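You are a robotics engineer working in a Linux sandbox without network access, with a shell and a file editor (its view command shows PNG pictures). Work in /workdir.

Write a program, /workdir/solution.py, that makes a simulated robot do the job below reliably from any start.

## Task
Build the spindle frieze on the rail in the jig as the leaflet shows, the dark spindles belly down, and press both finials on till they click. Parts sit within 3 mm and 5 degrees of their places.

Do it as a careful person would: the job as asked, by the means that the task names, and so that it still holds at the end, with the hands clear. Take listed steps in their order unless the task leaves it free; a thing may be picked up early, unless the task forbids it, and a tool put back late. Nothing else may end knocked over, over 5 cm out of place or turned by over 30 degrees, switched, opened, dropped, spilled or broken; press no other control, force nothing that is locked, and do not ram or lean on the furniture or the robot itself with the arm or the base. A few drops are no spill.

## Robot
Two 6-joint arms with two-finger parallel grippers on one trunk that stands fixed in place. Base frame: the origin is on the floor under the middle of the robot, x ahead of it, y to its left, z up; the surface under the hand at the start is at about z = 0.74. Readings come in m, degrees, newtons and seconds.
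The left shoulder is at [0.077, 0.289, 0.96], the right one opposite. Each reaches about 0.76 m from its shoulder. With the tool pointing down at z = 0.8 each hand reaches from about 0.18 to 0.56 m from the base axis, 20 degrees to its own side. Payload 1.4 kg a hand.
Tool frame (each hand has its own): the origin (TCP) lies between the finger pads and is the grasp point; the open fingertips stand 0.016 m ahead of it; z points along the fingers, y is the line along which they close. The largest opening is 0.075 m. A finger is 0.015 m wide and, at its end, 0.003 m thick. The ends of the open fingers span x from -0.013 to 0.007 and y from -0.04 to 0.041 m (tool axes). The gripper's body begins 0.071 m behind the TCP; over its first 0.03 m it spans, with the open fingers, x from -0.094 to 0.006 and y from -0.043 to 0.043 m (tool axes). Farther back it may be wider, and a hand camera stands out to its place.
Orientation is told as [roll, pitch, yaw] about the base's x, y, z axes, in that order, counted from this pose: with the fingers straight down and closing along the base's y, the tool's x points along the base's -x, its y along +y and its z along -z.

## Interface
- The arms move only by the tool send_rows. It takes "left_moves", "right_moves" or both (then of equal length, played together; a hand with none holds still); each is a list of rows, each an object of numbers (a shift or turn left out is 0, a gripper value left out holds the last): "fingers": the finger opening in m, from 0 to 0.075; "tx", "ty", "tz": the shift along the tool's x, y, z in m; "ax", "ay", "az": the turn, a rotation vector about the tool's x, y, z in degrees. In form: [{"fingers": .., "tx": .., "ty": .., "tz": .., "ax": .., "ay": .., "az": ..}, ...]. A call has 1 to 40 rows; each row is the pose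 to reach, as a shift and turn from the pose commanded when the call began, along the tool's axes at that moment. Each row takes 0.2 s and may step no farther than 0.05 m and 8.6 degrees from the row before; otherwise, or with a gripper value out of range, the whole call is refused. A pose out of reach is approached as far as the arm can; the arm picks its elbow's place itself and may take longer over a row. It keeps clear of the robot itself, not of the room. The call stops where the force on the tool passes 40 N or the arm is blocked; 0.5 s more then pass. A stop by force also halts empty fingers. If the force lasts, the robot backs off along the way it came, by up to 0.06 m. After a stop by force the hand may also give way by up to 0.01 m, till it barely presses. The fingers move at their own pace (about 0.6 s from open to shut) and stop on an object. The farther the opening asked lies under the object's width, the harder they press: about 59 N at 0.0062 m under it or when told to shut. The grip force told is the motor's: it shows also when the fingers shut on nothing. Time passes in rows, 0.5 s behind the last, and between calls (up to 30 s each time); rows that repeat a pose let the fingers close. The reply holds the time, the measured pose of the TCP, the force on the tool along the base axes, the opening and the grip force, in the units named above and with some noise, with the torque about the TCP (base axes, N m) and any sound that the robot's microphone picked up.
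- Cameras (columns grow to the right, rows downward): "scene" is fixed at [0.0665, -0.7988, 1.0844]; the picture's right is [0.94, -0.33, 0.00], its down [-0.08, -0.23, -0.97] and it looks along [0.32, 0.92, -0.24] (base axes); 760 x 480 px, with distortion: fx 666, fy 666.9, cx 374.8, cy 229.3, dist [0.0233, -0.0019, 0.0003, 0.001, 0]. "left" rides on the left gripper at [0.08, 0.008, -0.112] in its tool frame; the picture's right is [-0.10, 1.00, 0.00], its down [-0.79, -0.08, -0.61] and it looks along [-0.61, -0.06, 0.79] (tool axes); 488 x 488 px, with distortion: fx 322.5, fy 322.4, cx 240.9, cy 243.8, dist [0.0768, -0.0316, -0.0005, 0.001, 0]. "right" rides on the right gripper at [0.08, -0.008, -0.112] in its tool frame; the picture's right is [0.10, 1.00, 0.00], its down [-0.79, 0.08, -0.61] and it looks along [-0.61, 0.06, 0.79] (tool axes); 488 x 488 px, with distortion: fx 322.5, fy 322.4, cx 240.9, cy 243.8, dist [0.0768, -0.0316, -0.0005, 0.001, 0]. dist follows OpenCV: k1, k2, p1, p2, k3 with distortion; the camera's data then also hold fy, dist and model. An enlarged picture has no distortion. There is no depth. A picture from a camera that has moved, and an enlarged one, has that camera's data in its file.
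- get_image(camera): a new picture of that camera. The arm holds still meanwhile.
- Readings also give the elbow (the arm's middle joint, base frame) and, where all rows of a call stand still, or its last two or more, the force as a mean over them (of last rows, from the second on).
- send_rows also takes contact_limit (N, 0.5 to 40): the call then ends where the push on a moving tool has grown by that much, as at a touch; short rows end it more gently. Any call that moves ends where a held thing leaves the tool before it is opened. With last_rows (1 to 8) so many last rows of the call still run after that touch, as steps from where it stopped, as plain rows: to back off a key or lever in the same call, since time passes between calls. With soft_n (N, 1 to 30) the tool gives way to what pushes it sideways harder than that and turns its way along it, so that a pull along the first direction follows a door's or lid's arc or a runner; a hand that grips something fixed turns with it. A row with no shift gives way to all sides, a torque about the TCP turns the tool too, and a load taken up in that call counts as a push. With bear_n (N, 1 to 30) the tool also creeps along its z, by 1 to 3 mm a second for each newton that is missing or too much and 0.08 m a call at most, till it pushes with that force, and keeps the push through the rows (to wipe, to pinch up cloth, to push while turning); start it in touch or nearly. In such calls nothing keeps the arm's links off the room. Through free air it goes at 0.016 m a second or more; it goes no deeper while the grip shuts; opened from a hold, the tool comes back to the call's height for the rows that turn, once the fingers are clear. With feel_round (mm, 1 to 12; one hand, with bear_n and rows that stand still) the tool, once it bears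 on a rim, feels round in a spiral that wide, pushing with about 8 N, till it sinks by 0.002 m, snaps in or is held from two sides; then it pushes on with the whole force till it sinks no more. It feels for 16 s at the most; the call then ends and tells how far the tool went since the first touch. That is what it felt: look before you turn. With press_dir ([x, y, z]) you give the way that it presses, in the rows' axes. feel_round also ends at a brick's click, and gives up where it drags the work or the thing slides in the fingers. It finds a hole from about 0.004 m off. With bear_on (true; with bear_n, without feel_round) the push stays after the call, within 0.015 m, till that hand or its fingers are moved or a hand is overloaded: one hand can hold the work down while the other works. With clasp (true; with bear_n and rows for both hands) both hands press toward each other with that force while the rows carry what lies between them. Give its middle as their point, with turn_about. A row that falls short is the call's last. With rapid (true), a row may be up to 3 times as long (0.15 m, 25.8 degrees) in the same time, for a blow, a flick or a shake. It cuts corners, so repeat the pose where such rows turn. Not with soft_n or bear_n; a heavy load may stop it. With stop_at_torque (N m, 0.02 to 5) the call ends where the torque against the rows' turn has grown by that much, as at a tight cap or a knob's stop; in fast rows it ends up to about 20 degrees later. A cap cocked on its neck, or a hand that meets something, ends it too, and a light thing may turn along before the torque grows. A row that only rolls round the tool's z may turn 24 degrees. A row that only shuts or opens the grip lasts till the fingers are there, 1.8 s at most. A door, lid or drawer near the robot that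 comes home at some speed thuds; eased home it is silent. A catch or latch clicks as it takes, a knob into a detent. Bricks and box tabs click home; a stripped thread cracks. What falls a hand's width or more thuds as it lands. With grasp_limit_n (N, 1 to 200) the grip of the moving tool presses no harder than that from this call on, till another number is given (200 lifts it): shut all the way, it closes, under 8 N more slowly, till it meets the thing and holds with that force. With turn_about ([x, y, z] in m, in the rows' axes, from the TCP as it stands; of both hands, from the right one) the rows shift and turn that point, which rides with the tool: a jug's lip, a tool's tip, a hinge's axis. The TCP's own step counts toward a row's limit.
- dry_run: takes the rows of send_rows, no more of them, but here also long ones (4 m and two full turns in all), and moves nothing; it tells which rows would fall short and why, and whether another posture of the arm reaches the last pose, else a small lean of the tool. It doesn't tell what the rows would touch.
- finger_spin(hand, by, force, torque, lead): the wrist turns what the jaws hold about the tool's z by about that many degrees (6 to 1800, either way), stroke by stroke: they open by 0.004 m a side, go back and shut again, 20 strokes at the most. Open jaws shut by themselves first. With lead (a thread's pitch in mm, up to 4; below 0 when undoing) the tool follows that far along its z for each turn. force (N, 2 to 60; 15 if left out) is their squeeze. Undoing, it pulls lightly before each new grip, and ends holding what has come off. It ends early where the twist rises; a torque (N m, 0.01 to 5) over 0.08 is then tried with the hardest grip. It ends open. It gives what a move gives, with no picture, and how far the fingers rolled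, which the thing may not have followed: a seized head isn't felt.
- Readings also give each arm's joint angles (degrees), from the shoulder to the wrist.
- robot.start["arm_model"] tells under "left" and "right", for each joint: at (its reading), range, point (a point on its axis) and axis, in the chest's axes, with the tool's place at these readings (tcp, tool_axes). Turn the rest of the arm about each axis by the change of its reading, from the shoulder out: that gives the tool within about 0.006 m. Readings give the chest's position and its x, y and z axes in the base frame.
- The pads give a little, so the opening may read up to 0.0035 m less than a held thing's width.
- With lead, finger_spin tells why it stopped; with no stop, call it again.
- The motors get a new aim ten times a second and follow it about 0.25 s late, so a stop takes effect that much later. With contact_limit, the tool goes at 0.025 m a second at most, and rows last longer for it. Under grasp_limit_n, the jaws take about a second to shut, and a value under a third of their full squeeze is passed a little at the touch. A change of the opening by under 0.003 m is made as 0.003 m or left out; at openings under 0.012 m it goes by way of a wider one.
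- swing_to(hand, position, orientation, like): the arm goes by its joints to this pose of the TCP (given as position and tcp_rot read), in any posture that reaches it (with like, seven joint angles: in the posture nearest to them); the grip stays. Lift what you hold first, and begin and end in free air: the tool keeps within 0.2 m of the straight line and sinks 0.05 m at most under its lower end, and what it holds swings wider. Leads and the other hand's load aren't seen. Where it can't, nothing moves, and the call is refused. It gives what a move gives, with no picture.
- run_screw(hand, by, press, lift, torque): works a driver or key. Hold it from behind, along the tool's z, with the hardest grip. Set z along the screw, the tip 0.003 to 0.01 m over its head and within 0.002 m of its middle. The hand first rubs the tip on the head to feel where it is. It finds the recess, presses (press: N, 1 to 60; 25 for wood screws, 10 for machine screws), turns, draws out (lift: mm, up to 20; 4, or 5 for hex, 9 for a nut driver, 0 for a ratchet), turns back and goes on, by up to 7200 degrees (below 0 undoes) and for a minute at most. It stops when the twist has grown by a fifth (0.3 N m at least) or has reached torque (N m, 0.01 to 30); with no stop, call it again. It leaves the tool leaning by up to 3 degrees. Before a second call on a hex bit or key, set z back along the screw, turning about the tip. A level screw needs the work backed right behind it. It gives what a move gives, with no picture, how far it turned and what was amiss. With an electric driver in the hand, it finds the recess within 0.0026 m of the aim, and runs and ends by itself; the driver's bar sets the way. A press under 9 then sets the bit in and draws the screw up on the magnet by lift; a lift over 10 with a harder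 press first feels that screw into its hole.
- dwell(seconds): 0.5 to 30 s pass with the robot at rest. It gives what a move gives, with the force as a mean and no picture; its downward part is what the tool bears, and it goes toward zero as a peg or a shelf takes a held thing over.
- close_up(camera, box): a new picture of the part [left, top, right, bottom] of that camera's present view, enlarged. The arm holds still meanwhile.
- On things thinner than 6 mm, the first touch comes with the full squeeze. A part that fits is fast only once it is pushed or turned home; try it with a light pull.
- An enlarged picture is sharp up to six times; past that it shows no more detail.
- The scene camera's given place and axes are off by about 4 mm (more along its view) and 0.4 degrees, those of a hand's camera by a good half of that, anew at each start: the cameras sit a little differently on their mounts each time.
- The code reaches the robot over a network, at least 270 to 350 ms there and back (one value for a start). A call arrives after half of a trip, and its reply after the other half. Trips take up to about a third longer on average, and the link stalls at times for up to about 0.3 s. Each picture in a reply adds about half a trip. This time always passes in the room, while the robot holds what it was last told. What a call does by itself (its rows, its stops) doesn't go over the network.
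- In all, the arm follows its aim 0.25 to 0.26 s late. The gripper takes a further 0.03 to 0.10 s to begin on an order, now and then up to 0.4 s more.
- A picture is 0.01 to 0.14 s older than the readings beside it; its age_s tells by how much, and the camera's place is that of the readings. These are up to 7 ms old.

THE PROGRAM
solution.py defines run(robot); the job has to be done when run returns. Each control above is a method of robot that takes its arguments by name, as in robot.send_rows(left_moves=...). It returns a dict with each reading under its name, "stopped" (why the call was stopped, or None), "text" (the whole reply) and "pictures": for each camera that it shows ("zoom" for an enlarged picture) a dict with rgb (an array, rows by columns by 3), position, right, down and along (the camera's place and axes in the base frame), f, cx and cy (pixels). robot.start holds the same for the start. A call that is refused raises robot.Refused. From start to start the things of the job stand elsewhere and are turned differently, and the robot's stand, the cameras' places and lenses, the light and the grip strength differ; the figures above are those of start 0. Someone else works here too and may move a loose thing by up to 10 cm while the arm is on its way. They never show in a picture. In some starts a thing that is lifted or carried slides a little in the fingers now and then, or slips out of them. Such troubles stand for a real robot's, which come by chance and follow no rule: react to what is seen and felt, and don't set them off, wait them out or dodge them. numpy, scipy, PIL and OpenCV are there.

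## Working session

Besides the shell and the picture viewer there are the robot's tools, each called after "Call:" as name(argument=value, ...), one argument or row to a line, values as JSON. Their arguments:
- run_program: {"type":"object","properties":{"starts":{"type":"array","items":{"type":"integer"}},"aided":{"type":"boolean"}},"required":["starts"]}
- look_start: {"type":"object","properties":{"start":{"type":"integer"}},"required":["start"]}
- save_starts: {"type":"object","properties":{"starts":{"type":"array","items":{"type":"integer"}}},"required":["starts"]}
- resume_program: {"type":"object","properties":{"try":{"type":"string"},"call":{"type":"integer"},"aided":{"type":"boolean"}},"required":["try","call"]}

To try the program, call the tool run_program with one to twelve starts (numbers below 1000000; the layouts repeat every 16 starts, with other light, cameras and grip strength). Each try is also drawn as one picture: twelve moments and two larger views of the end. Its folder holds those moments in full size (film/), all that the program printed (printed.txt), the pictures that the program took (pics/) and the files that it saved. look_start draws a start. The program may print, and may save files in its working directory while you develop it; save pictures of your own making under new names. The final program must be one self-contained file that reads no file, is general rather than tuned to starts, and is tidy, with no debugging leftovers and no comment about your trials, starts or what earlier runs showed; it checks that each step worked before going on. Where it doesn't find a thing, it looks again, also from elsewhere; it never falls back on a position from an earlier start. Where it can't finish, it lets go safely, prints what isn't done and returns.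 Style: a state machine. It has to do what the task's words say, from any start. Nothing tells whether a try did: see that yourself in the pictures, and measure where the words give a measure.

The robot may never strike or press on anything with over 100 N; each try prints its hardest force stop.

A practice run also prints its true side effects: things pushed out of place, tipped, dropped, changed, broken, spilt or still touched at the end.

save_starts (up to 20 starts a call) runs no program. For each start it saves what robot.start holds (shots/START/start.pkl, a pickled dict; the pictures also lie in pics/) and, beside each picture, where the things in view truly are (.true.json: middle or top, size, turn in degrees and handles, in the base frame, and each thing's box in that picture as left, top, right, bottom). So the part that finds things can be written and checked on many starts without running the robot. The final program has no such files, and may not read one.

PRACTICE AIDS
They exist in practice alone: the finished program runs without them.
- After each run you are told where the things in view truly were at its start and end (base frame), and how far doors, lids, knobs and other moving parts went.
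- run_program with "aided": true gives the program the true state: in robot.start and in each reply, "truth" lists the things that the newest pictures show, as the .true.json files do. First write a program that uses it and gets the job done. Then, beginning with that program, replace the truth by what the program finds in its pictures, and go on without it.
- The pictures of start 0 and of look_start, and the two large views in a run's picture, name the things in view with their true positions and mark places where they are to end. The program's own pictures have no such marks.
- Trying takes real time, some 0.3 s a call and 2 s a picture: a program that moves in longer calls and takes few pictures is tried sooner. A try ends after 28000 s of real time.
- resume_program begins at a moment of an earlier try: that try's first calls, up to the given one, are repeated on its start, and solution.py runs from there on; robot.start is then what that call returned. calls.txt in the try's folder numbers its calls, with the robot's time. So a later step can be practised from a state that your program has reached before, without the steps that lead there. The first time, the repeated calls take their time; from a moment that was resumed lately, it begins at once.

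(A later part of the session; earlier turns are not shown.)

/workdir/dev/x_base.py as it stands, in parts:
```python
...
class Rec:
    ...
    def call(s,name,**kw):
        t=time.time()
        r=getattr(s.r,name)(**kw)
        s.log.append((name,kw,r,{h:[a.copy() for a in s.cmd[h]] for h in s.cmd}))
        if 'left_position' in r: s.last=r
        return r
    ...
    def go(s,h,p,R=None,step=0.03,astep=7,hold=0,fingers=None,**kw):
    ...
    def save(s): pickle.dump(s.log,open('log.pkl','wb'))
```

```bash
cd /workdir; d=$(ls -d runs/*| tail -1); ls $d $d/pics; cat $d/printed.txt | cut -c1-420
```

```text
runs/004_start0:
calls.txt
film
film.png
log.pkl
pics
printed.txt
solution.py

runs/004_start0/pics:
000_left.json
000_left.png
000_right.json
000_right.png
000_scene.json
000_scene.png
003_left.json
003_left.png
004_zoom.json
004_zoom.png
007_left.json
007_left.png
008_zoom.json
008_zoom.png
010_left.json
010_left.png
011_zoom.json
011_zoom.png
014_left.json
014_left.png
015_zoom.json
015_zoom.png
018_left.json
018_left.png
019_zoom.json
019_zoom.png
082_left.json
082_left.png
085_left.json
085_left.png
right t 2.5 cmd [ 0.28 -0.4   1.  ] err mm [-0.1 -0.5 -1.2] deg [-0.4 -0.  -0.2] F [-1.1, 1.7, -1.8] q [-20.6, 2.3, 0.0, 98.0, 79.6, 90.3, -20.6] None []
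t: 2.5
left_position: [0.3171, 0.1045, 0.9735]
left_tcp_rot: [-0.5, 0.1, -0.1]
left_force: [-0.5, -0.8, -0.1]
left_wrist_torque: [-0.01, 0.0, 0.03]
left_grip_width: 0.0751
left_grip_force: 0.0
left_joint angles: [32.8, 19.0, 0.0, 84.0, 76.9, 89.6, 32.7]
left_elbow: [0.149, 0.2429, 1.21]
right_position: [0.2799, -0.4005, 0.9988]
right_tcp_rot: [-0.3, 0.0, -0.1]
right_force: [-1.1, 1.7, -1.8]
right_wrist_torque: [-0.02, 0.01, -0.02]
right_grip_width: 0.0751
right_grip_force: 0.1
right_joint angles: [-20.6, 2.3, 0.0, 98.0, 79.6, 90.3, -20.6]
right_elbow: [0.089, -0.3112, 1.2238]
right joints allow a turn about the tool's z of: [150.0, -100.0]
chest position: [0.0001, -0.0001, 0.9601]
chest axes: [[1.0, 0.0, 0.0], [0.0, 1.0, 0.0], [0.0, 0.0, 1.0]]
left t 4.6 cmd [0.41 0.   0.9 ] err mm [ 0.4 -0.  -1.4] deg [-0.3 -0.1 -0.2] F [-4.5, 4.2, -1.7] q [37.2, 58.9, 0.0, 35.1, 85.7, 89.9, 37.0] None []
left t 7.5 cmd [0.41 0.   0.9 ] err mm [-1.1  0.4 -1. ] deg [-0.09  0.2  -0.05] F [3.3, -3.4, 0.3] q [44.5, 30.1, 0.0, 86.1, 41.4, 110.3, 40.5] None []
left t 9.8 cmd [0.41 0.   0.89] err mm [-1.2  0.2 -1.3] deg [-0.   0.5  0.1] F [1.2, -2.0, -0.9] q [48.7, 24.1, 0.0, 103.1, 19.9, 121.9, 39.2] None []
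left t 12.8 cmd [ 0.41 -0.1   0.89] err mm [0.1 1.  0.9] deg [-0.18 -0.11  0.33] F [-2.4, 3.5, -1.0] q [50.5, 31.6, 0.0, 93.8, 9.8, 97.5, 7.7] None []
left t 16.1 cmd [0.41 0.1  0.89] err mm [ 0.1 -0.8 -0.4] deg [-0.26 -0.2  -0.45] F [1.5, -1.4, 0.7] q [33.3, 16.8, 0.0, 108.0, 29.1, 105.7, 29.3] None []
2.02 times; it has an f, cx and cy of its own
left t 18.0 cmd [0.411 0.1   0.89 ] err mm [-0.3 -0.2 -0.5] deg [-0.17 -0.2  -0.3 ] F [0.7, -0.6, -1.1] q [33.2, 16.9, 0.0, 108.0, 29.0, 105.7, 29.3] None []
left t 19.0 cmd [0.412 0.1   0.89 ] err mm [-0.1  0.2  0.4] deg [-0.17 -0.3  -0.2 ] F [-1.8, 1.6, -0.8] q [33.0, 16.9, 0.0, 107.8, 29.2, 105.7, 29.2] None []
left t 20.0 cmd [0.413 0.1   0.89 ] err mm [-0.6 -0.1 -0.4] deg [-0.17 -0.2  -0.2 ] F [-1.7, 0.6, -0.4] q [33.0, 17.1, 0.0, 107.6, 29.1, 105.7, 29.2] None []
left t 21.1 cmd [0.414 0.1   0.89 ] err mm [0.2 0.2 0.1] deg [-0.17 -0.3  -0.1 ] F [-1.4, 1.9, -0.5] q [32.9, 17.3, 0.0, 107.3, 29.1, 105.7, 29.1] None []
left t 22.3 cmd [0.416 0.1   0.89 ] err mm [1.  0.9 0.5] deg [-0.  -0.1 -0.1] F [-3.2, 2.5, -0.6] q [32.6, 17.9, 0.0, 106.4, 29.7, 105.6, 28.9] None []
left t 23.3 cmd [0.418 0.1   0.89 ] err mm [ 0.  -0.4  1.1] deg [-0.09 -0.2  -0.05] F [-2.2, 1.5, -0.2] q [32.6, 18.0, 0.0, 106.1, 29.7, 105.7, 28.9] None []
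left t 24.4 cmd [0.417 0.1   0.89 ] err mm [-0.5  0.2 -0.4] deg [-0.   0.  -0.1] F [1.8, -1.4, 0.0] q [32.7, 18.0, 0.0, 106.4, 29.7, 105.7, 28.9] None []
left t 25.4 cmd [0.416 0.1   0.89 ] err mm [-1.1  0.2 -0.9] deg [ 0.09  0.1  -0.15] F [1.9, -1.3, 0.3] q [32.8, 17.9, 0.0, 106.6, 29.7, 105.7, 29.0] None []
left t 26.4 cmd [0.415 0.1   0.89 ] err mm [-0.3  0.5 -0.7] deg [ 0.09 -0.   -0.15] F [3.1, -2.1, -1.4] q [32.8, 17.7, 0.0, 106.8, 29.6, 105.7, 29.0] None []
left t 27.5 cmd [0.414 0.1   0.89 ] err mm [ 0.4  0.6 -1.3] deg [ 0.09  0.1  -0.15] F [2.4, -1.0, -0.6] q [32.8, 17.7, 0.0, 106.9, 29.5, 105.7, 29.0] None []
left t 28.5 cmd [0.412 0.1   0.89 ] err mm [ 0.   0.6 -1.1] deg [ 0.09  0.1  -0.15] F [1.6, -0.6, 0.2] q [33.0, 17.3, 0.0, 107.4, 29.5, 105.7, 29.2] None []
left t 29.6 cmd [0.41 0.1  0.89] err mm [-0.1  0.3 -0.5] deg [ 0.  -0.  -0.2] F [2.5, -2.5, -0.5] q [33.2, 16.9, 0.0, 107.9, 29.4, 105.8, 29.4] None []
left t 30.6 cmd [0.408 0.1   0.89 ] err mm [-0.5  0.7 -1.4] deg [ 0.   0.2 -0.2] F [3.7, -2.4, -0.1] q [33.3, 16.6, 0.0, 108.4, 29.3, 105.8, 29.5] None []
left t 31.6 cmd [0.406 0.1   0.89 ] err mm [ 0.2 -0.3 -0.4] deg [ 0.  -0.  -0.2] F [1.8, -0.7, 0.0] q [33.6, 16.4, 0.0, 108.5, 29.4, 105.9, 29.7] None []
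left t 32.7 cmd [0.408 0.1   0.89 ] err mm [-1.1  0.3 -0.4] deg [-0.09  0.   -0.15] F [-0.6, 1.2, 0.6] q [33.5, 16.4, 0.0, 108.5, 29.3, 105.9, 29.7] None []
left t 33.8 cmd [0.41 0.1  0.89] err mm [-0.6  0.5  0.7] deg [-0.17 -0.1  -0.  ] F [0.4, -0.2, 0.9] q [33.2, 16.6, 0.0, 108.1, 29.4, 105.9, 29.6] None []
left t 34.9 cmd [0.41  0.101 0.89 ] err mm [-0.6  0.1  0.5] deg [-0.09 -0.1   0.05] F [-0.6, 0.1, 0.9] q [33.2, 16.6, 0.0, 108.1, 29.4, 105.9, 29.5] None []
left t 35.9 cmd [0.41  0.102 0.89 ] err mm [-0.7 -0.1  0.1] deg [ 0.  -0.1  0.1] F [-0.2, 0.5, 1.3] q [33.1, 16.6, 0.0, 108.2, 29.3, 105.9, 29.5] None []
left t 36.9 cmd [0.41  0.103 0.89 ] err mm [ 0.   0.4 -0.3] deg [ 0.09 -0.1   0.15] F [1.3, -0.7, 1.0] q [32.9, 16.5, 0.0, 108.4, 29.2, 105.9, 29.3] None []
left t 37.9 cmd [0.41  0.104 0.89 ] err mm [ 0.1  0.9 -0.8] deg [ 0.17 -0.    0.1 ] F [1.2, -1.0, 0.4] q [32.7, 16.5, 0.0, 108.5, 29.2, 105.8, 29.1] None []
left t 39.0 cmd [0.41  0.106 0.89 ] err mm [ 0.1  0.1 -0.2] deg [ 0.17 -0.    0.1 ] F [2.1, -1.8, -0.3] q [32.5, 16.3, 0.0, 108.6, 29.2, 105.7, 28.9] None []
left t 40.0 cmd [0.41  0.108 0.89 ] err mm [ 0.3 -0.2 -0.9] deg [ 0.17 -0.    0.1 ] F [2.1, -1.9, -0.4] q [32.3, 16.2, 0.0, 108.9, 29.0, 105.7, 28.7] None []
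left t 41.0 cmd [0.41  0.107 0.89 ] err mm [ 0.2  0.5 -0.2] deg [ 0.17 -0.1   0.1 ] F [0.2, -1.2, -0.3] q [32.3, 16.1, 0.0, 108.9, 29.0, 105.7, 28.7] None []
left t 42.0 cmd [0.41  0.106 0.89 ] err mm [0.8 1.  0. ] deg [ 0.09 -0.1  -0.05] F [-2.3, 1.1, 0.5] q [32.4, 16.2, 0.0, 108.8, 29.0, 105.7, 28.7] None []
left t 43.1 cmd [0.41  0.105 0.89 ] err mm [0.3 0.5 0.2] deg [ 0.09 -0.2  -0.05] F [-1.6, 1.5, -0.1] q [32.6, 16.2, 0.0, 108.7, 29.0, 105.7, 28.8] None []
left t 44.1 cmd [0.41  0.104 0.89 ] err mm [ 0.1  1.1 -0.3] deg [ 0.09 -0.1  -0.15] F [-1.8, 1.4, -0.3] q [32.6, 16.3, 0.0, 108.7, 29.0, 105.7, 28.8] None []
left t 45.1 cmd [0.41  0.102 0.89 ] err mm [0.5 1.1 0.2] deg [-0.  -0.2 -0.2] F [-2.0, 1.2, 0.6] q [32.8, 16.5, 0.0, 108.4, 29.1, 105.7, 29.0] None []
left t 46.1 cmd [0.41 0.1  0.89] err mm [-0.5  1.  -0.3] deg [-0.09 -0.1  -0.15] F [-1.2, 0.7, 0.0] q [33.1, 16.6, 0.0, 108.2, 29.1, 105.8, 29.3] None []
left t 47.1 cmd [0.41  0.098 0.89 ] err mm [-0.6 -0.1 -0.3] deg [-0.17 -0.1  -0.2 ] F [-0.1, 0.4, 0.8] q [33.5, 16.9, 0.0, 107.8, 29.3, 105.9, 29.7] None []
left t 48.1 cmd [0.41  0.096 0.89 ] err mm [0.  0.2 0. ] deg [-0.17 -0.1  -0.2 ] F [-1.5, 2.7, -1.2] q [33.7, 17.2, 0.0, 107.3, 29.5, 105.9, 29.8] None []
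left t 49.1 cmd [0.41  0.098 0.89 ] err mm [ 0.1 -0.6 -0.3] deg [-0.09  0.   -0.05] F [2.0, -1.3, -0.6] q [33.5, 17.2, 0.0, 107.5, 29.5, 105.9, 29.8] None []
left t 50.1 cmd [0.41 0.1  0.89] err mm [-0.6 -0.9 -1. ] deg [0.  0.1 0. ] F [1.7, -1.5, -0.2] q [33.4, 17.0, 0.0, 107.8, 29.5, 105.9, 29.7] None []
left t 51.2 cmd [0.41  0.1   0.891] err mm [-0.8 -0.7 -1.1] deg [-0.09  0.   -0.05] F [0.2, -2.1, -0.2] q [33.4, 16.9, 0.0, 107.8, 29.5, 105.9, 29.7] None []
left t 52.2 cmd [0.41  0.1   0.892] err mm [-0.7 -0.3 -1.1] deg [-0.09 -0.1  -0.05] F [-0.6, -0.4, -0.9] q [33.3, 16.7, 0.0, 107.8, 29.7, 105.9, 29.7] None []
left t 53.3 cmd [0.41  0.1   0.893] err mm [-0.4 -0.9 -1. ] deg [-0.09  0.   -0.05] F [0.3, -0.3, -1.4] q [33.4, 16.7, 0.0, 107.5, 29.9, 105.9, 29.7] None []
left t 54.3 cmd [0.41  0.1   0.894] err mm [-0.1 -0.2 -0.8] deg [-0.09 -0.1  -0.05] F [0.8, -0.2, -1.4] q [33.3, 16.6, 0.0, 107.4, 30.1, 105.9, 29.7] None []
left t 55.4 cmd [0.41  0.1   0.896] err mm [ 0.1 -0.1 -0.6] deg [-0.09 -0.1  -0.05] F [0.1, -0.3, -1.4] q [33.3, 16.5, 0.0, 107.0, 30.6, 105.9, 29.6] None []
left t 56.5 cmd [0.41  0.1   0.898] err mm [ 0.1 -0.6 -0.7] deg [-0.09 -0.1  -0.05] F [0.0, -0.6, -2.1] q [33.3, 16.4, 0.0, 106.6, 31.1, 105.9, 29.6] None []
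left t 57.5 cmd [0.41  0.1   0.897] err mm [-0.6 -0.4  0. ] deg [0. 0. 0.] F [-1.5, 1.2, -0.7] q [33.3, 16.3, 0.0, 106.9, 31.0, 105.9, 29.6] None []
left t 58.5 cmd [0.41  0.1   0.896] err mm [-1.   0.   0.1] deg [0. 0. 0.] F [0.8, -0.4, 0.8] q [33.3, 16.3, 0.0, 107.0, 30.9, 105.9, 29.6] None []
left t 59.5 cmd [0.41  0.1   0.895] err mm [-0.9 -0.2 -0.1] deg [-0.   0.  -0.1] F [-2.7, 0.8, 1.0] q [33.4, 16.5, 0.0, 107.1, 30.7, 105.9, 29.6] None []
left t 60.5 cmd [0.41  0.1   0.894] err mm [-0.7 -0.6  0.4] deg [-0.   0.  -0.1] F [0.2, 0.1, 0.0] q [33.4, 16.5, 0.0, 107.1, 30.6, 105.9, 29.6] None []
left t 61.6 cmd [0.41  0.1   0.892] err mm [-0.8  0.2  0.1] deg [0. 0. 0.] F [0.1, -1.4, 1.4] q [33.3, 16.6, 0.0, 107.7, 30.0, 105.9, 29.6] None []
left t 62.6 cmd [0.41 0.1  0.89] err mm [-0.7 -0.5  0.4] deg [-0.09 -0.1  -0.05] F [1.9, -1.6, 1.2] q [33.4, 16.8, 0.0, 107.8, 29.5, 105.9, 29.6] None []
left t 63.7 cmd [0.41  0.1   0.888] err mm [-0.3 -0.1  0.2] deg [0. 0. 0.] F [1.3, -2.0, 2.1] q [33.3, 16.9, 0.0, 108.1, 29.1, 105.9, 29.6] None []
left t 64.7 cmd [0.41  0.1   0.886] err mm [-0.5 -0.1  0. ] deg [-0.   0.  -0.1] F [1.7, -2.2, 1.1] q [33.3, 17.2, 0.0, 108.4, 28.7, 105.9, 29.6] None []
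left t 65.8 cmd [0.41  0.1   0.888] err mm [ 0.  -0.5 -0.8] deg [-0.   0.  -0.1] F [-0.4, 0.4, -0.5] q [33.3, 17.2, 0.0, 108.1, 28.9, 105.9, 29.6] None []
left t 66.8 cmd [0.41 0.1  0.89] err mm [ 0.2 -0.2 -1.2] deg [0. 0. 0.] F [0.1, 0.5, -2.1] q [33.3, 17.1, 0.0, 107.9, 29.3, 105.9, 29.6] None []
t: 69.6
left_position: [0.4103, 0.0997, 0.8889]
left_tcp_rot: [0.0, -30.1, 0.0]
left_force: [0.1, -0.3, -2.0]
left_mean force: [0.2, -0.18, -1.0]
left_wrist_torque: [0.01, 0.0, -0.04]
left_grip_width: 0.0751
left_grip_force: 0.0
left_joint angles: [33.3, 17.0, 0.0, 107.9, 29.3, 105.9, 29.6]
left_elbow: [0.1411, 0.247, 1.2118]
right_position: [0.2808, -0.4001, 0.9984]
right_tcp_rot: [-0.1, 0.0, 0.0]
right_force: [0.0, 0.3, -0.7]
right_mean force: [-0.29, 0.06, -0.06]
right_wrist_torque: [-0.02, 0.0, -0.02]
right_grip_width: 0.0751
right_grip_force: 0.1
right_joint angles: [-20.6, 2.4, 0.0, 98.0, 79.6, 90.1, -20.6]
right_elbow: [0.089, -0.3112, 1.2238]
chest position: [0.0001, -0.0001, 0.9601]
chest axes: [[1.0, 0.0, 0.0], [0.0, 1.0, 0.0], [0.0, 0.0, 1.0]]
{'stopped': None, 'text': 'left hand would fall short: row 1 (row 1: the arm is stretched; short by 0.008 m and 0.0 degrees; no clear posture reaches the last pose from here; it does with the tool turned by [0.0, -30.0, 0.0] degrees about the base axes)', 'left hand would fall short': 'row 1 (row 1: the arm is stretched; short by 0.008 m and 0.0 degrees; no clear posture reaches the last pose from here; it does with 
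left t 71.2 cmd [0.41 0.1  0.95] err mm [ 0.2  0.9 -0.6] deg [ 0.09 -0.   -0.05] F [0.4, 0.4, -3.2] q [33.1, 13.7, 0.0, 98.0, 42.5, 105.9, 29.4] None []
left t 73.2 cmd [0.4   0.265 0.95 ] err mm [-0.1  1.4 -0.3] deg [0.17 0.2  0.1 ] F [2.4, -0.1, 1.1] q [6.6, -1.7, 0.0, 115.4, 36.6, 93.4, 5.7] None []
left t 75.1 cmd [0.4   0.265 0.9  ] err mm [-0.5  0.9  1.9] deg [ 0.17 -0.    0.1 ] F [0.6, -0.2, 0.8] q [6.7, 1.0, 0.0, 124.1, 25.0, 93.5, 5.8] None []
left t 77.0 cmd [0.4   0.265 0.98 ] err mm [-0.8 -0.1 -0.6] deg [ 0.17  0.1  -0.1 ] F [1.1, -0.6, -2.5] q [6.9, -2.6, 0.0, 109.6, 43.3, 93.5, 5.8] None []
```

```bash
cd /workdir; cat > dev/sheet.py <<'EOF'
import sys
from PIL import Image, ImageDraw
def sheet(files,out,cols=3,scale=1.0,rot=False):
    ims=[Image.open(f).convert('RGB') if isinstance(f,str) else Image.fromarray(f) for f in files]
    if rot: ims=[i.rotate(180) for i in ims]
    ims=[i.resize((int(i.width*scale),int(i.height*scale)),Image.LANCZOS) for i in ims]
    w=max(i.width for i in ims); h=max(i.height for i in ims)
    im=Image.new('RGB',(w*cols,h*((len(ims)+cols-1)//cols)))
    for k,i in enumerate(ims):
        im.paste(i,((k%cols)*w,(k//cols)*h))
        if isinstance(files[k],str): ImageDraw.Draw(im).text(((k%cols)*w+3,(k//cols)*h+3),files[k].split('/')[-1],fill=(255,255,0))
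    im.save(out)
if __name__=='__main__':
    sheet(sys.argv[4:],sys.argv[1],int(sys.argv[2]),float(sys.argv[3]))
EOF
d=runs/004_start0/pics; python3 dev/sheet.py pics/a.png 3 1 $d/003_left.png $d/007_left.png $d/010_left.png $d/014_left.png $d/011_zoom.png $d/085_left.png
```

```text
(no output)
```

View /workdir/pics/a.png

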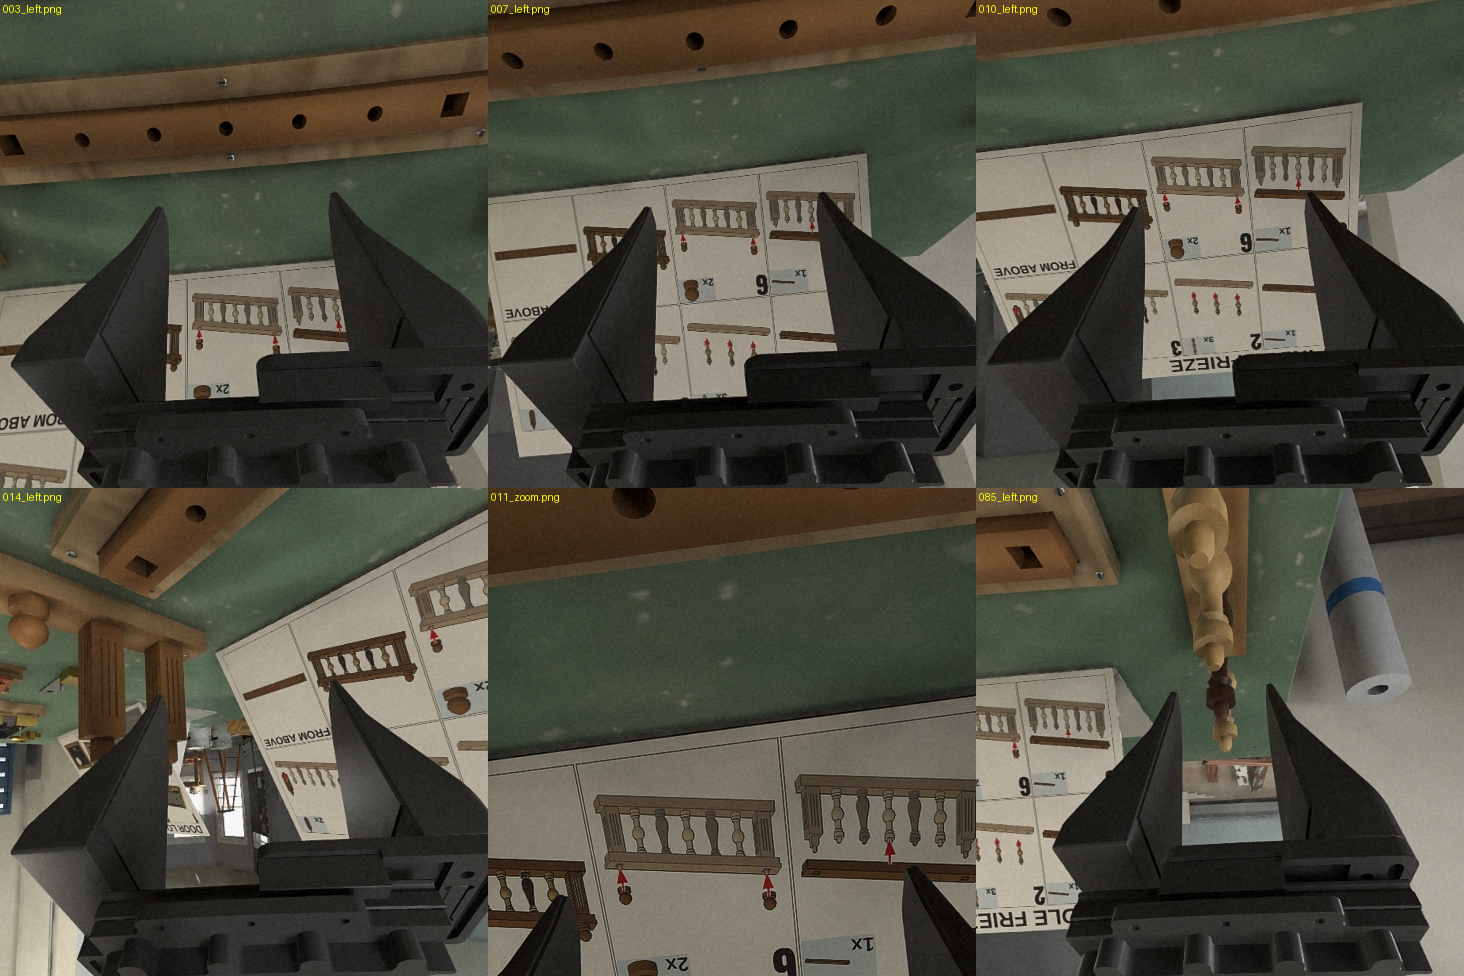

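```bash
cd /workdir; cat > dev/t1.py <<'EOF'
import pickle,numpy as np,cv2,json,glob
from scipy.spatial.transform import Rotation as Rot
from scipy.optimize import least_squares
def proj(pic,P,p=None,R=None):
    p=pic['position'] if p is None else p
    R=np.c_[pic['right'],pic['down'],pic['along']] if R is None else R
    c=(P-p)@R; x=c[:,0]/c[:,2]; y=c[:,1]/c[:,2]
    if 'dist' in pic:
        k1,k2,p1,p2,k3=pic['dist']; r2=x*x+y*y; s=1+k1*r2+k2*r2*r2+k3*r2**3
        x,y=x*s+2*p1*x*y+p2*(r2+2*x*x), y*s+p1*(r2+2*y*y)+2*p2*x*y
    return np.c_[pic['cx']+pic['f']*x,pic['cy']+pic.get('fy',pic['f'])*y]
if __name__=='__main__':
    ims=[]
    for s in [0,1,4,7,8,9,10,12]:
        d=pickle.load(open(f'shots/{s}/start.pkl','rb'))
        th=[t for c in ('scene','left','right') for t in json.load(open(f'shots/{s}/pics/000_{c}.true.json'))['things']]
        X,Y,_=[t for t in th if t['name']=='bottom rail'][0]['centre']
        pic=d['pictures']['left']; im=pic['rgb'].copy()
        for u in proj(pic,np.array([[X,Y+y,0.774] for y in(-.155,-.1,-.05,0,.05,.1,.155)])): cv2.circle(im,tuple(int(round(a)) for a in u),3,(255,255,0),1)
        for u in proj(pic,np.array([t['centre'][:2]+[0.871] for t in th if 'spindle' in t['name']])): cv2.circle(im,tuple(int(round(a)) for a in u),3,(255,0,0),1)
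        ims.append(im[:300])
    from sheet import sheet
    sheet(ims,'pics/a.png',3)
EOF
python3 dev/t1.py
```

```text
(no output)
```

View /workdir/pics/a.png

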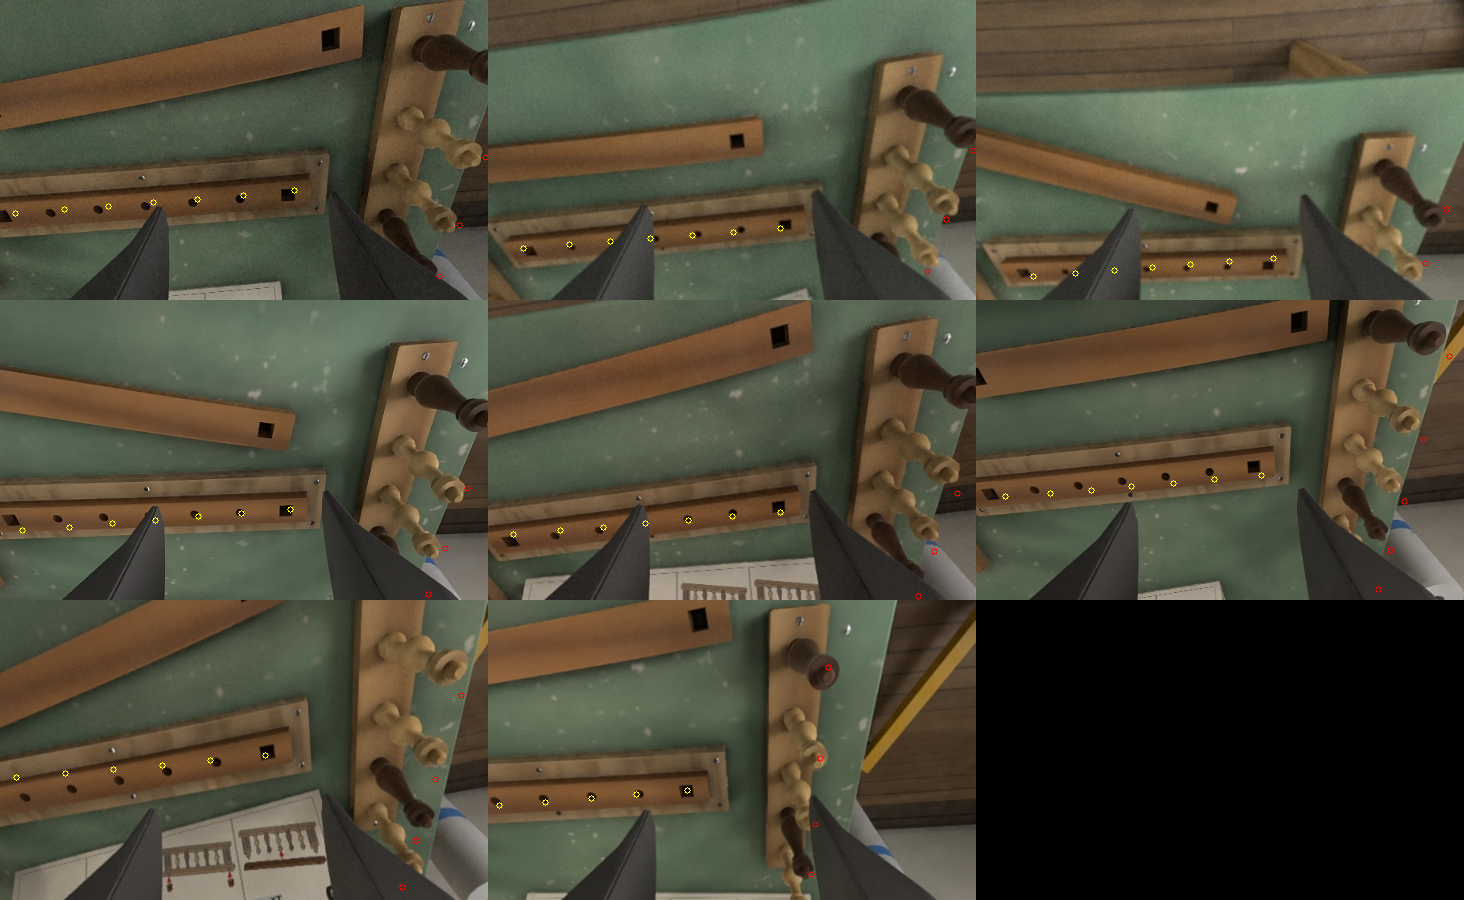

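```bash
cd /workdir; cat > dev/kin.py <<'EOF'
import numpy as np
from scipy.spatial.transform import Rotation as Rot
R0=np.diag([-1.,1,-1])
def rpy2R(a): return Rot.from_euler('xyz',a,degrees=True).as_matrix()@R0
def toolR(tilt,yaw): return rpy2R([0,-tilt,yaw])
def rot(w):
    a=np.linalg.norm(w)
    if a<1e-12: return np.eye(3)
    x,y,z=w/a; K=np.array([[0,-z,y],[z,0,-x],[-y,x,0]])
    return np.eye(3)+np.sin(a)*K+(1-np.cos(a))*K@K
J=[0,1,3,4,5,6]
class Arm:
    def __init__(s,start,h):
        m=start['arm_model'][h]; c=np.array(start['chest position'])
        s.at=np.radians(np.array(m['at'])[J]); s.rng=np.radians(np.array(m['range'])[J])
        s.pt=np.array(m['point'])[J]+c; s.ax=np.array(m['axis'])[J]; s.ax/=np.linalg.norm(s.ax,axis=1)[:,None]
        s.p=np.array(m['tcp'])+c; s.R=Rot.from_matrix(np.array(m['tool_axes']).T).as_matrix()
    def fk(s,q,full=False):
        R=np.eye(3); t=np.zeros(3); A=[];P=[]
        for a,p,d in zip(s.ax,s.pt,q-s.at):
            A.append(R@a);P.append(R@p+t)
            Ri=rot(a*d); t=t+R@(p-Ri@p); R=R@Ri
        p=R@s.p+t; A=np.array(A);P=np.array(P)
        Jm=np.r_[np.cross(A,p-P).T,A.T]
        if full: return p,R@s.R,Jm,A,P
        return p,R@s.R,Jm
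    def ik(s,p,R,q=None):
        q=s.at.copy() if q is None else q.copy()
        for i in range(60):
            pp,RR,Jm=s.fk(q); e=np.r_[p-pp,0.2*Rot.from_matrix(R@RR.T).as_rotvec()]
            if np.linalg.norm(e)<1e-5: return q,True
            Jm=Jm*np.array([1,1,1,.2,.2,.2])[:,None]
            d=np.linalg.solve(Jm.T@Jm+1e-5*np.eye(6),Jm.T@e); d*=min(1,0.3/np.abs(d).max())
            q=np.clip(q+d,s.rng[:,0],s.rng[:,1])
        return q,False
EOF
cat > dev/t2.py <<'EOF'
import pickle
from kin import *
log=pickle.load(open('runs/004_start0/log.pkl','rb'))
st=log[0][2]; A={h:Arm(st,h) for h in('left','right')}
E=[]
for n,kw,r,c in log:
    if 'left_position' in r:
        p,R,_=A['left'].fk(np.radians(np.array(r['left_joint angles'])[J]))
        E.append(np.r_[(p-r['left_position'])*1e3,Rot.from_matrix(R@rpy2R(r['left_tcp_rot']).T).as_rotvec(degrees=True)])
print(np.abs(E).max(0).round(2))
print([ (n,list(r)[:6]) for n,kw,r,c in log[3:5]])
def mintilt(h,p,yaws,lim=35):
    for tilt in range(0,80,5):
        for yaw in yaws:
            q,ok=A[h].ik(np.array(p),toolR(tilt,yaw))
            q=np.degrees(q)
            if ok and q[2]>lim and abs(q[3])<85 and abs(q[5])<115: return tilt
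    return 99
def az(h,p): return np.degrees(np.arctan2(p[1]-(0.3 if h=='left' else -0.3),p[0]-0.06))
for lim in(25,):
  for X in(.36,.41,.46,.51):
    for Y in(-.105,-.055,-.005,.045,.095):
        f=lambda h,p:mintilt(h,p,[az(h,p)],lim)
        print(X,Y,'rack',[f('left',[X+d,Y+.27,.88]) for d in(-.065,-.01,.045,.1)],
          'holesL',[f('left',[X,Y+d,.89]) for d in(.1,.05,0,-.05,-.1)],'R',[f('right',[X,Y+d,.89]) for d in(0,-.05,-.1)],
          'postrack',[mintilt('right',[X+d,Y-.27,.89],[0],lim) for d in(.025,.09)],
          'mortR',[mintilt('right',[X,Y+d,.9],[0],lim) for d in(-.155,.155)],'L',[mintilt('left',[X,Y+d,.9],[0],lim) for d in(-.155,.155)],
          'rail',mintilt('left',[X,Y,.93],[-90],lim),mintilt('right',[X,Y,.93],[90],lim),'fin',[f('right',[X,Y+d,.94]) for d in(-.155,.155)],[f('left',[X,Y+d,.94]) for d in(-.155,.155)])
EOF
python3 dev/t2.py
```

```text
[0.66 0.56 0.63 0.12 0.14 0.1 ]
[('get_image', ['stopped', 'text', 'taken', 'truth', 'pictures']), ('close_up', ['stopped', 'text', '2.02 times; it has an f, cx and cy of its own', 'truth', 'pictures'])]
0.36 -0.105 rack [0, 0, 0, 0] holesL [0, 5, 15, 20, 30] R [0, 0, 0] postrack [0, 0] mortR [0, 0] L [99, 0] rail 20 0 fin [0, 10] [45, 0]
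0.36 -0.055 rack [0, 0, 0, 0] holesL [0, 0, 5, 15, 20] R [0, 0, 0] postrack [0, 0] mortR [0, 15] L [55, 0] rail 10 0 fin [0, 15] [35, 0]
0.36 -0.005 rack [0, 0, 0, 0] holesL [0, 0, 0, 5, 15] R [0, 0, 0] postrack [0, 0] mortR [0, 30] L [35, 0] rail 0 0 fin [0, 25] [30, 0]
0.36 0.045 rack [0, 0, 0, 0] holesL [0, 0, 0, 0, 5] R [5, 0, 0] postrack [0, 0] mortR [0, 50] L [15, 0] rail 0 5 fin [0, 35] [20, 0]
0.36 0.095 rack [0, 0, 0, 0] holesL [0, 0, 0, 0, 0] R [10, 5, 0] postrack [0, 0] mortR [0, 75] L [5, 0] rail 0 15 fin [0, 45] [10, 0]
0.41 -0.105 rack [0, 0, 0, 5] holesL [5, 10, 20, 30, 40] R [0, 0, 0] postrack [0, 0] mortR [0, 10] L [99, 0] rail 25 0 fin [0, 15] [50, 5]
0.41 -0.055 rack [0, 0, 0, 0] holesL [0, 5, 10, 20, 30] R [0, 0, 0] postrack [0, 0] mortR [0, 25] L [60, 0] rail 15 0 fin [0, 25] [45, 0]
0.41 -0.005 rack [0, 0, 0, 0] holesL [0, 0, 5, 10, 20] R [5, 0, 0] postrack [0, 0] mortR [0, 40] L [45, 0] rail 10 5 fin [0, 30] [35, 0]
0.41 0.045 rack [0, 0, 0, 0] holesL [0, 0, 0, 5, 10] R [10, 5, 0] postrack [0, 0] mortR [0, 55] L [25, 0] rail 0 15 fin [0, 40] [25, 0]
0.41 0.095 rack [0, 0, 0, 0] holesL [0, 0, 0, 0, 5] R [20, 10, 5] postrack [0, 5] mortR [0, 75] L [15, 0] rail 0 25 fin [5, 50] [15, 0]
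0.46 -0.105 rack [0, 0, 5, 15] holesL [15, 20, 30, 35, 45] R [0, 0, 0] postrack [0, 10] mortR [0, 25] L [99, 5] rail 40 0 fin [0, 25] [60, 10]
0.46 -0.055 rack [0, 0, 0, 15] holesL [5, 15, 20, 30, 35] R [5, 0, 0] postrack [0, 10] mortR [0, 35] L [70, 0] rail 30 10 fin [0, 30] [50, 5]
0.46 -0.005 rack [0, 0, 0, 10] holesL [0, 5, 15, 20, 30] R [10, 5, 0] postrack [0, 10] mortR [0, 50] L [50, 0] rail 20 15 fin [5, 40] [40, 5]
0.46 0.045 rack [0, 0, 0, 10] holesL [0, 0, 5, 15, 20] R [20, 10, 5] postrack [0, 10] mortR [0, 65] L [35, 0] rail 10 25 fin [5, 50] [35, 0]
0.46 0.095 rack [0, 0, 0, 10] holesL [0, 0, 0, 5, 15] R [25, 20, 10] postrack [0, 15] mortR [5, 99] L [25, 0] rail 5 35 fin [10, 55] [25, 0]
0.51 -0.105 rack [0, 5, 15, 25] holesL [20, 30, 35, 45, 55] R [10, 5, 5] postrack [5, 25] mortR [5, 35] L [99, 15] rail 50 20 fin [10, 30] [65, 20]
0.51 -0.055 rack [0, 0, 10, 25] holesL [15, 20, 30, 35, 45] R [15, 10, 5] postrack [5, 20] mortR [5, 45] L [75, 10] rail 45 25 fin [10, 40] [55, 15]
0.51 -0.005 rack [0, 0, 10, 25] holesL [10, 15, 20, 30, 35] R [20, 15, 10] postrack [5, 20] mortR [5, 55] L [60, 5] rail 35 35 fin [10, 45] [50, 10]
0.51 0.045 rack [0, 0, 10, 25] holesL [5, 10, 15, 20, 30] R [25, 20, 15] postrack [5, 25] mortR [10, 70] L [45, 5] rail 25 45 fin [15, 55] [40, 10]
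0.51 0.095 rack [0, 0, 10, 25] holesL [5, 5, 10, 15, 20] R [35, 25, 20] postrack [10, 25] mortR [15, 99] L [35, 5] rail 20 50 fin [20, 65] [35, 10]
```

```bash
cd /workdir; sed -i "s/^        print(h,'t'.*$/        if r['stopped'] or np.abs(pm-p).max()>0.004: print(h,'t',r['t'],'cmd',np.round(p,4),'err mm',np.round((pm-p)*1e3,1),r['stopped'])/" dev/x_base.py
cat dev/x_base.py > solution.py; cat >> solution.py <<'EOF'
def run(robot):
    m=Rec(robot)
    X,Y,_=[t for t in robot.start['truth'] if t['name']=='bottom rail'][0]['centre']
    rng=np.random.default_rng(1)
    try:
        for h,o,s in (('left','right',1),('right','left',-1)):
            m.go(o,[0.28,-s*0.42,1.0],toolR(0,0))
            poses=[(0,0,[X-0.06,Y+s*0.05,0.99]),(0,0,[X-0.04,Y+s*0.2,0.99]),(5,0,[X,Y+s*0.27,0.96]),(10,0,[X,Y+s*0.1,0.91]),(10,0,[X,Y,0.91]),
                   (10,0,[X+0.005,Y,0.91]),(10,0,[X,Y,0.91]),(10,0,[X,Y+0.005,0.91]),(10,0,[X,Y,0.91]),(10,0,[X,Y,0.915]),(10,0,[X,Y,0.91]),(10,3,[X,Y,0.91]),(10,0,[X,Y,0.91]),(13,0,[X,Y,0.91]),(10,0,[X,Y,0.91]),
                   (20,0,[X-0.04,Y,0.91]),(30,-s*30,[X-0.04,Y-s*0.07,0.92]),(45,0,[X-0.08,Y-s*0.12,0.90]),(20,-s*90,[X,Y+s*0.02,0.93]),(35,-s*90,[X-0.04,Y+s*0.04,0.93]),
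                   (20,-s*45,[X-0.03,Y+s*0.1,0.93]),(20,s*45,[X-0.03,Y+s*0.15,0.94]),(10,s*75,[X-0.03,Y+s*0.2,0.95]),(20,0,[X-0.1,Y+s*0.15,0.96]),(0,0,[X-0.12,Y+s*0.05,0.90])]
            for tilt,yaw,p in poses:
                m.go(h,p,toolR(tilt,yaw))
                m.call('get_image',camera=h)
                if tilt==5 or yaw==s*75: m.call('close_up',camera=h,box=[122,0,366,244])
            m.go(h,[X-0.1,Y+s*0.1,0.99],toolR(0,0))
    finally:
        m.save()
EOF
```

```text
(no output)
```

Call:
run_program(
  starts=[0,7],
  aided=true,
)

```text
start 0: the program ran to its end; ended at 120 s after 108 calls; force stops 0; side effects: none; picture: runs/005_start0/film.png
truly, at the start (base frame, m): top rail middle [0.291, 0.031, 0.751], turned 96.0 degrees; ball spindle middle [0.345, 0.265, 0.81], turned -90.0 degrees; vase spindle middle [0.29, 0.265, 0.81], turned -90.0 degrees; ball spindle middle [0.4, 0.265, 0.81], turned -90.0 degrees; vase spindle middle [0.455, 0.265, 0.81], turned -90.0 degrees; ball spindle middle [0.51, 0.265, 0.81], turned -90.0 degrees; end post middle [0.435, -0.275, 0.82], turned -90.0 degrees; end post middle [0.5, -0.275, 0.82], turned -90.0 degrees; acorn finial middle [0.309, -0.281, 0.778], turned -87.0 degrees; acorn finial middle [0.38, -0.269, 0.778], turned -103.0 degrees; bottom rail middle [0.41, -0.005, 0.763], turned -90.0 degrees; leaflet middle [0.666, -0.064, 0.873], turned -88.0 degrees
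truly, at the end (base frame, m): top rail middle [0.291, 0.031, 0.751], turned 96.0 degrees; ball spindle middle [0.345, 0.265, 0.81], turned -90.0 degrees; vase spindle middle [0.29, 0.265, 0.81], turned -90.0 degrees; ball spindle middle [0.4, 0.265, 0.81], turned -90.0 degrees; vase spindle middle [0.455, 0.265, 0.81], turned -90.0 degrees; ball spindle middle [0.51, 0.265, 0.81], turned -90.0 degrees; end post middle [0.435, -0.275, 0.82], turned -90.0 degrees; end post middle [0.5, -0.275, 0.82], turned -90.0 degrees; acorn finial middle [0.309, -0.281, 0.778], turned -87.0 degrees; acorn finial middle [0.38, -0.269, 0.778], turned -103.0 degrees; bottom rail middle [0.41, -0.005, 0.763], turned -90.0 degrees; lift crank wheel middle [0.28, 0.71, 1.017], turned to -0.0 degrees (shut 0.0, open 2880.0); leaflet middle [0.666, -0.064, 0.873], turned -88.0 degrees; lift brake lever middle [0.459, 0.765, 0.805], turned to -0.0 degrees (shut 0.0, open 25.0)
truly, parts that move: lift crank wheel turns from 0 (shut) to 2880 (open) degrees: -0 at the start, -0 to -0 on the way, -0 at the end; lift brake lever turns from 0 (shut) to 25 (open) degrees: -0 at the start, -0 to -0 on the way, -0 at the end

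start 7: the program ran to its end; ended at 126 s after 108 calls; force stops 0; side effects: none; picture: runs/005_start7/film.png
truly, at the start (base frame, m): top rail middle [0.295, 0.025, 0.751], turned 80.0 degrees; ball spindle middle [0.345, 0.315, 0.81], turned -90.0 degrees; vase spindle middle [0.29, 0.315, 0.81], turned -90.0 degrees; ball spindle middle [0.4, 0.315, 0.81], turned -90.0 degrees; vase spindle middle [0.455, 0.315, 0.81], turned -90.0 degrees; ball spindle middle [0.51, 0.315, 0.81], turned -90.0 degrees; end post middle [0.435, -0.225, 0.82], turned -90.0 degrees; end post middle [0.5, -0.225, 0.82], turned -90.0 degrees; acorn finial middle [0.314, -0.236, 0.778], turned -89.0 degrees; acorn finial middle [0.372, -0.219, 0.778], turned -89.0 degrees; bottom rail middle [0.41, 0.045, 0.763], turned -90.0 degrees
truly, at the end (base frame, m): top rail middle [0.295, 0.025, 0.751], turned 80.0 degrees; ball spindle middle [0.345, 0.315, 0.81], turned -90.0 degrees; vase spindle middle [0.29, 0.315, 0.81], turned -90.0 degrees; ball spindle middle [0.4, 0.315, 0.81], turned -90.0 degrees; vase spindle middle [0.455, 0.315, 0.81], turned -90.0 degrees; ball spindle middle [0.51, 0.315, 0.81], turned -90.0 degrees; end post middle [0.435, -0.225, 0.82], turned -90.0 degrees; end post middle [0.5, -0.225, 0.82], turned -90.0 degrees; acorn finial middle [0.314, -0.236, 0.778], turned -89.0 degrees; acorn finial middle [0.372, -0.219, 0.778], turned -89.0 degrees; bottom rail middle [0.41, 0.045, 0.763], turned -90.0 degrees; leaflet middle [0.686, -0.048, 0.873], turned -94.0 degrees; dead bolt middle [0.475, -0.444, 0.748], turned -90.0 degrees; brass lever middle [0.288, -0.465, 0.755], turned -90.0 degrees; steel lever middle [0.345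, -0.465, 0.755], turned -90.0 degrees; copper lever middle [0.401, -0.465, 0.755], turned -90.0 degrees
truly, parts that move: lift crank wheel turns from 0 (shut) to 2880 (open) degrees: -0 at the start, -0 to -0 on the way, -0 at the end
right t 68.3 cmd [ 0.35  -0.005  0.99 ] err mm [ -7.5 -36.2   0.2] None
right t 70.9 cmd [ 0.37  -0.155  0.99 ] err mm [ -7.2 -37.6  -0.9] None
right t 72.9 cmd [ 0.41  -0.225  0.96 ] err mm [ -7.  -38.3  -1.1] None
right t 76.1 cmd [ 0.41  -0.055  0.91 ] err mm [ -7.9 -36.3   0.3] None
right t 78.3 cmd [0.41  0.045 0.91 ] err mm [ -7.5 -37.8  -0.5] None
right t 79.9 cmd [0.415 0.045 0.91 ] err mm [ -7.9 -36.7  -0.1] None
right t 81.5 cmd [0.41  0.045 0.91 ] err mm [ -7.5 -37.1  -1.2] None
right t 83.2 cmd [0.41 0.05 0.91] err mm [ -7.4 -37.6  -0.9] None
right t 84.8 cmd [0.41  0.045 0.91 ] err mm [ -7.3 -36.9  -1.5] None
right t 86.5 cmd [0.41  0.045 0.915] err mm [ -6.9 -37.4  -0.5] None
right t 88.1 cmd [0.41  0.045 0.91 ] err mm [ -7.6 -36.2   1. ] None
right t 89.8 cmd [0.41  0.045 0.91 ] err mm [ -6.6 -36.8   0.2] None
right t 91.4 cmd [0.41  0.045 0.91 ] err mm [ -6.7 -36.6  -1.1] None
right t 93.0 cmd [0.41  0.045 0.91 ] err mm [ -7.7 -37.4  -0.8] None
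right t 94.6 cmd [0.41  0.045 0.91 ] err mm [ -6.9 -36.5   0.1] None
right t 96.4 cmd [0.37  0.045 0.91 ] err mm [ -6.5 -36.8  -2.8] None
right t 98.8 cmd [0.37  0.115 0.92 ] err mm [ -7.2 -38.1   0.2] None
right t 101.2 cmd [0.33  0.165 0.9  ] err mm [ -7.7 -36.3   0.6] None
right t 105.5 cmd [0.41  0.025 0.93 ] err mm [ -6.2 -37.2   0.1] None
right t 107.6 cmd [0.37  0.005 0.93 ] err mm [ -6.2 -37.7  -2.3] None
right t 110.4 cmd [ 0.38  -0.055  0.93 ] err mm [ -6.7 -36.5  -1.2] None
right t 114.4 cmd [ 0.38  -0.105  0.94 ] err mm [ -7.1 -36.7  -1.7] None
right t 116.9 cmd [ 0.38  -0.155  0.95 ] err mm [ -7.1 -37.5  -3.1] None
right t 121.1 cmd [ 0.31  -0.105  0.96 ] err mm [ -7.7 -38.7  -0.6] None
right t 123.4 cmd [ 0.29  -0.005  0.9  ] err mm [ -5.8 -38.3  -1.2] None
right t 125.7 cmd [ 0.31  -0.055  0.99 ] err mm [ -5.8 -37.7  -3.4] None
```

```bash
cd /workdir; d=runs/005_start0/pics; python3 dev/sheet.py pics/a.png 6 0.6 $(ls $d/*left.png | sed -n '2,6p;17,26p') $(ls $d/*right.png | sed -n '2,4p;22,23p') $d/*zoom.png
```

```text
(no output)
```

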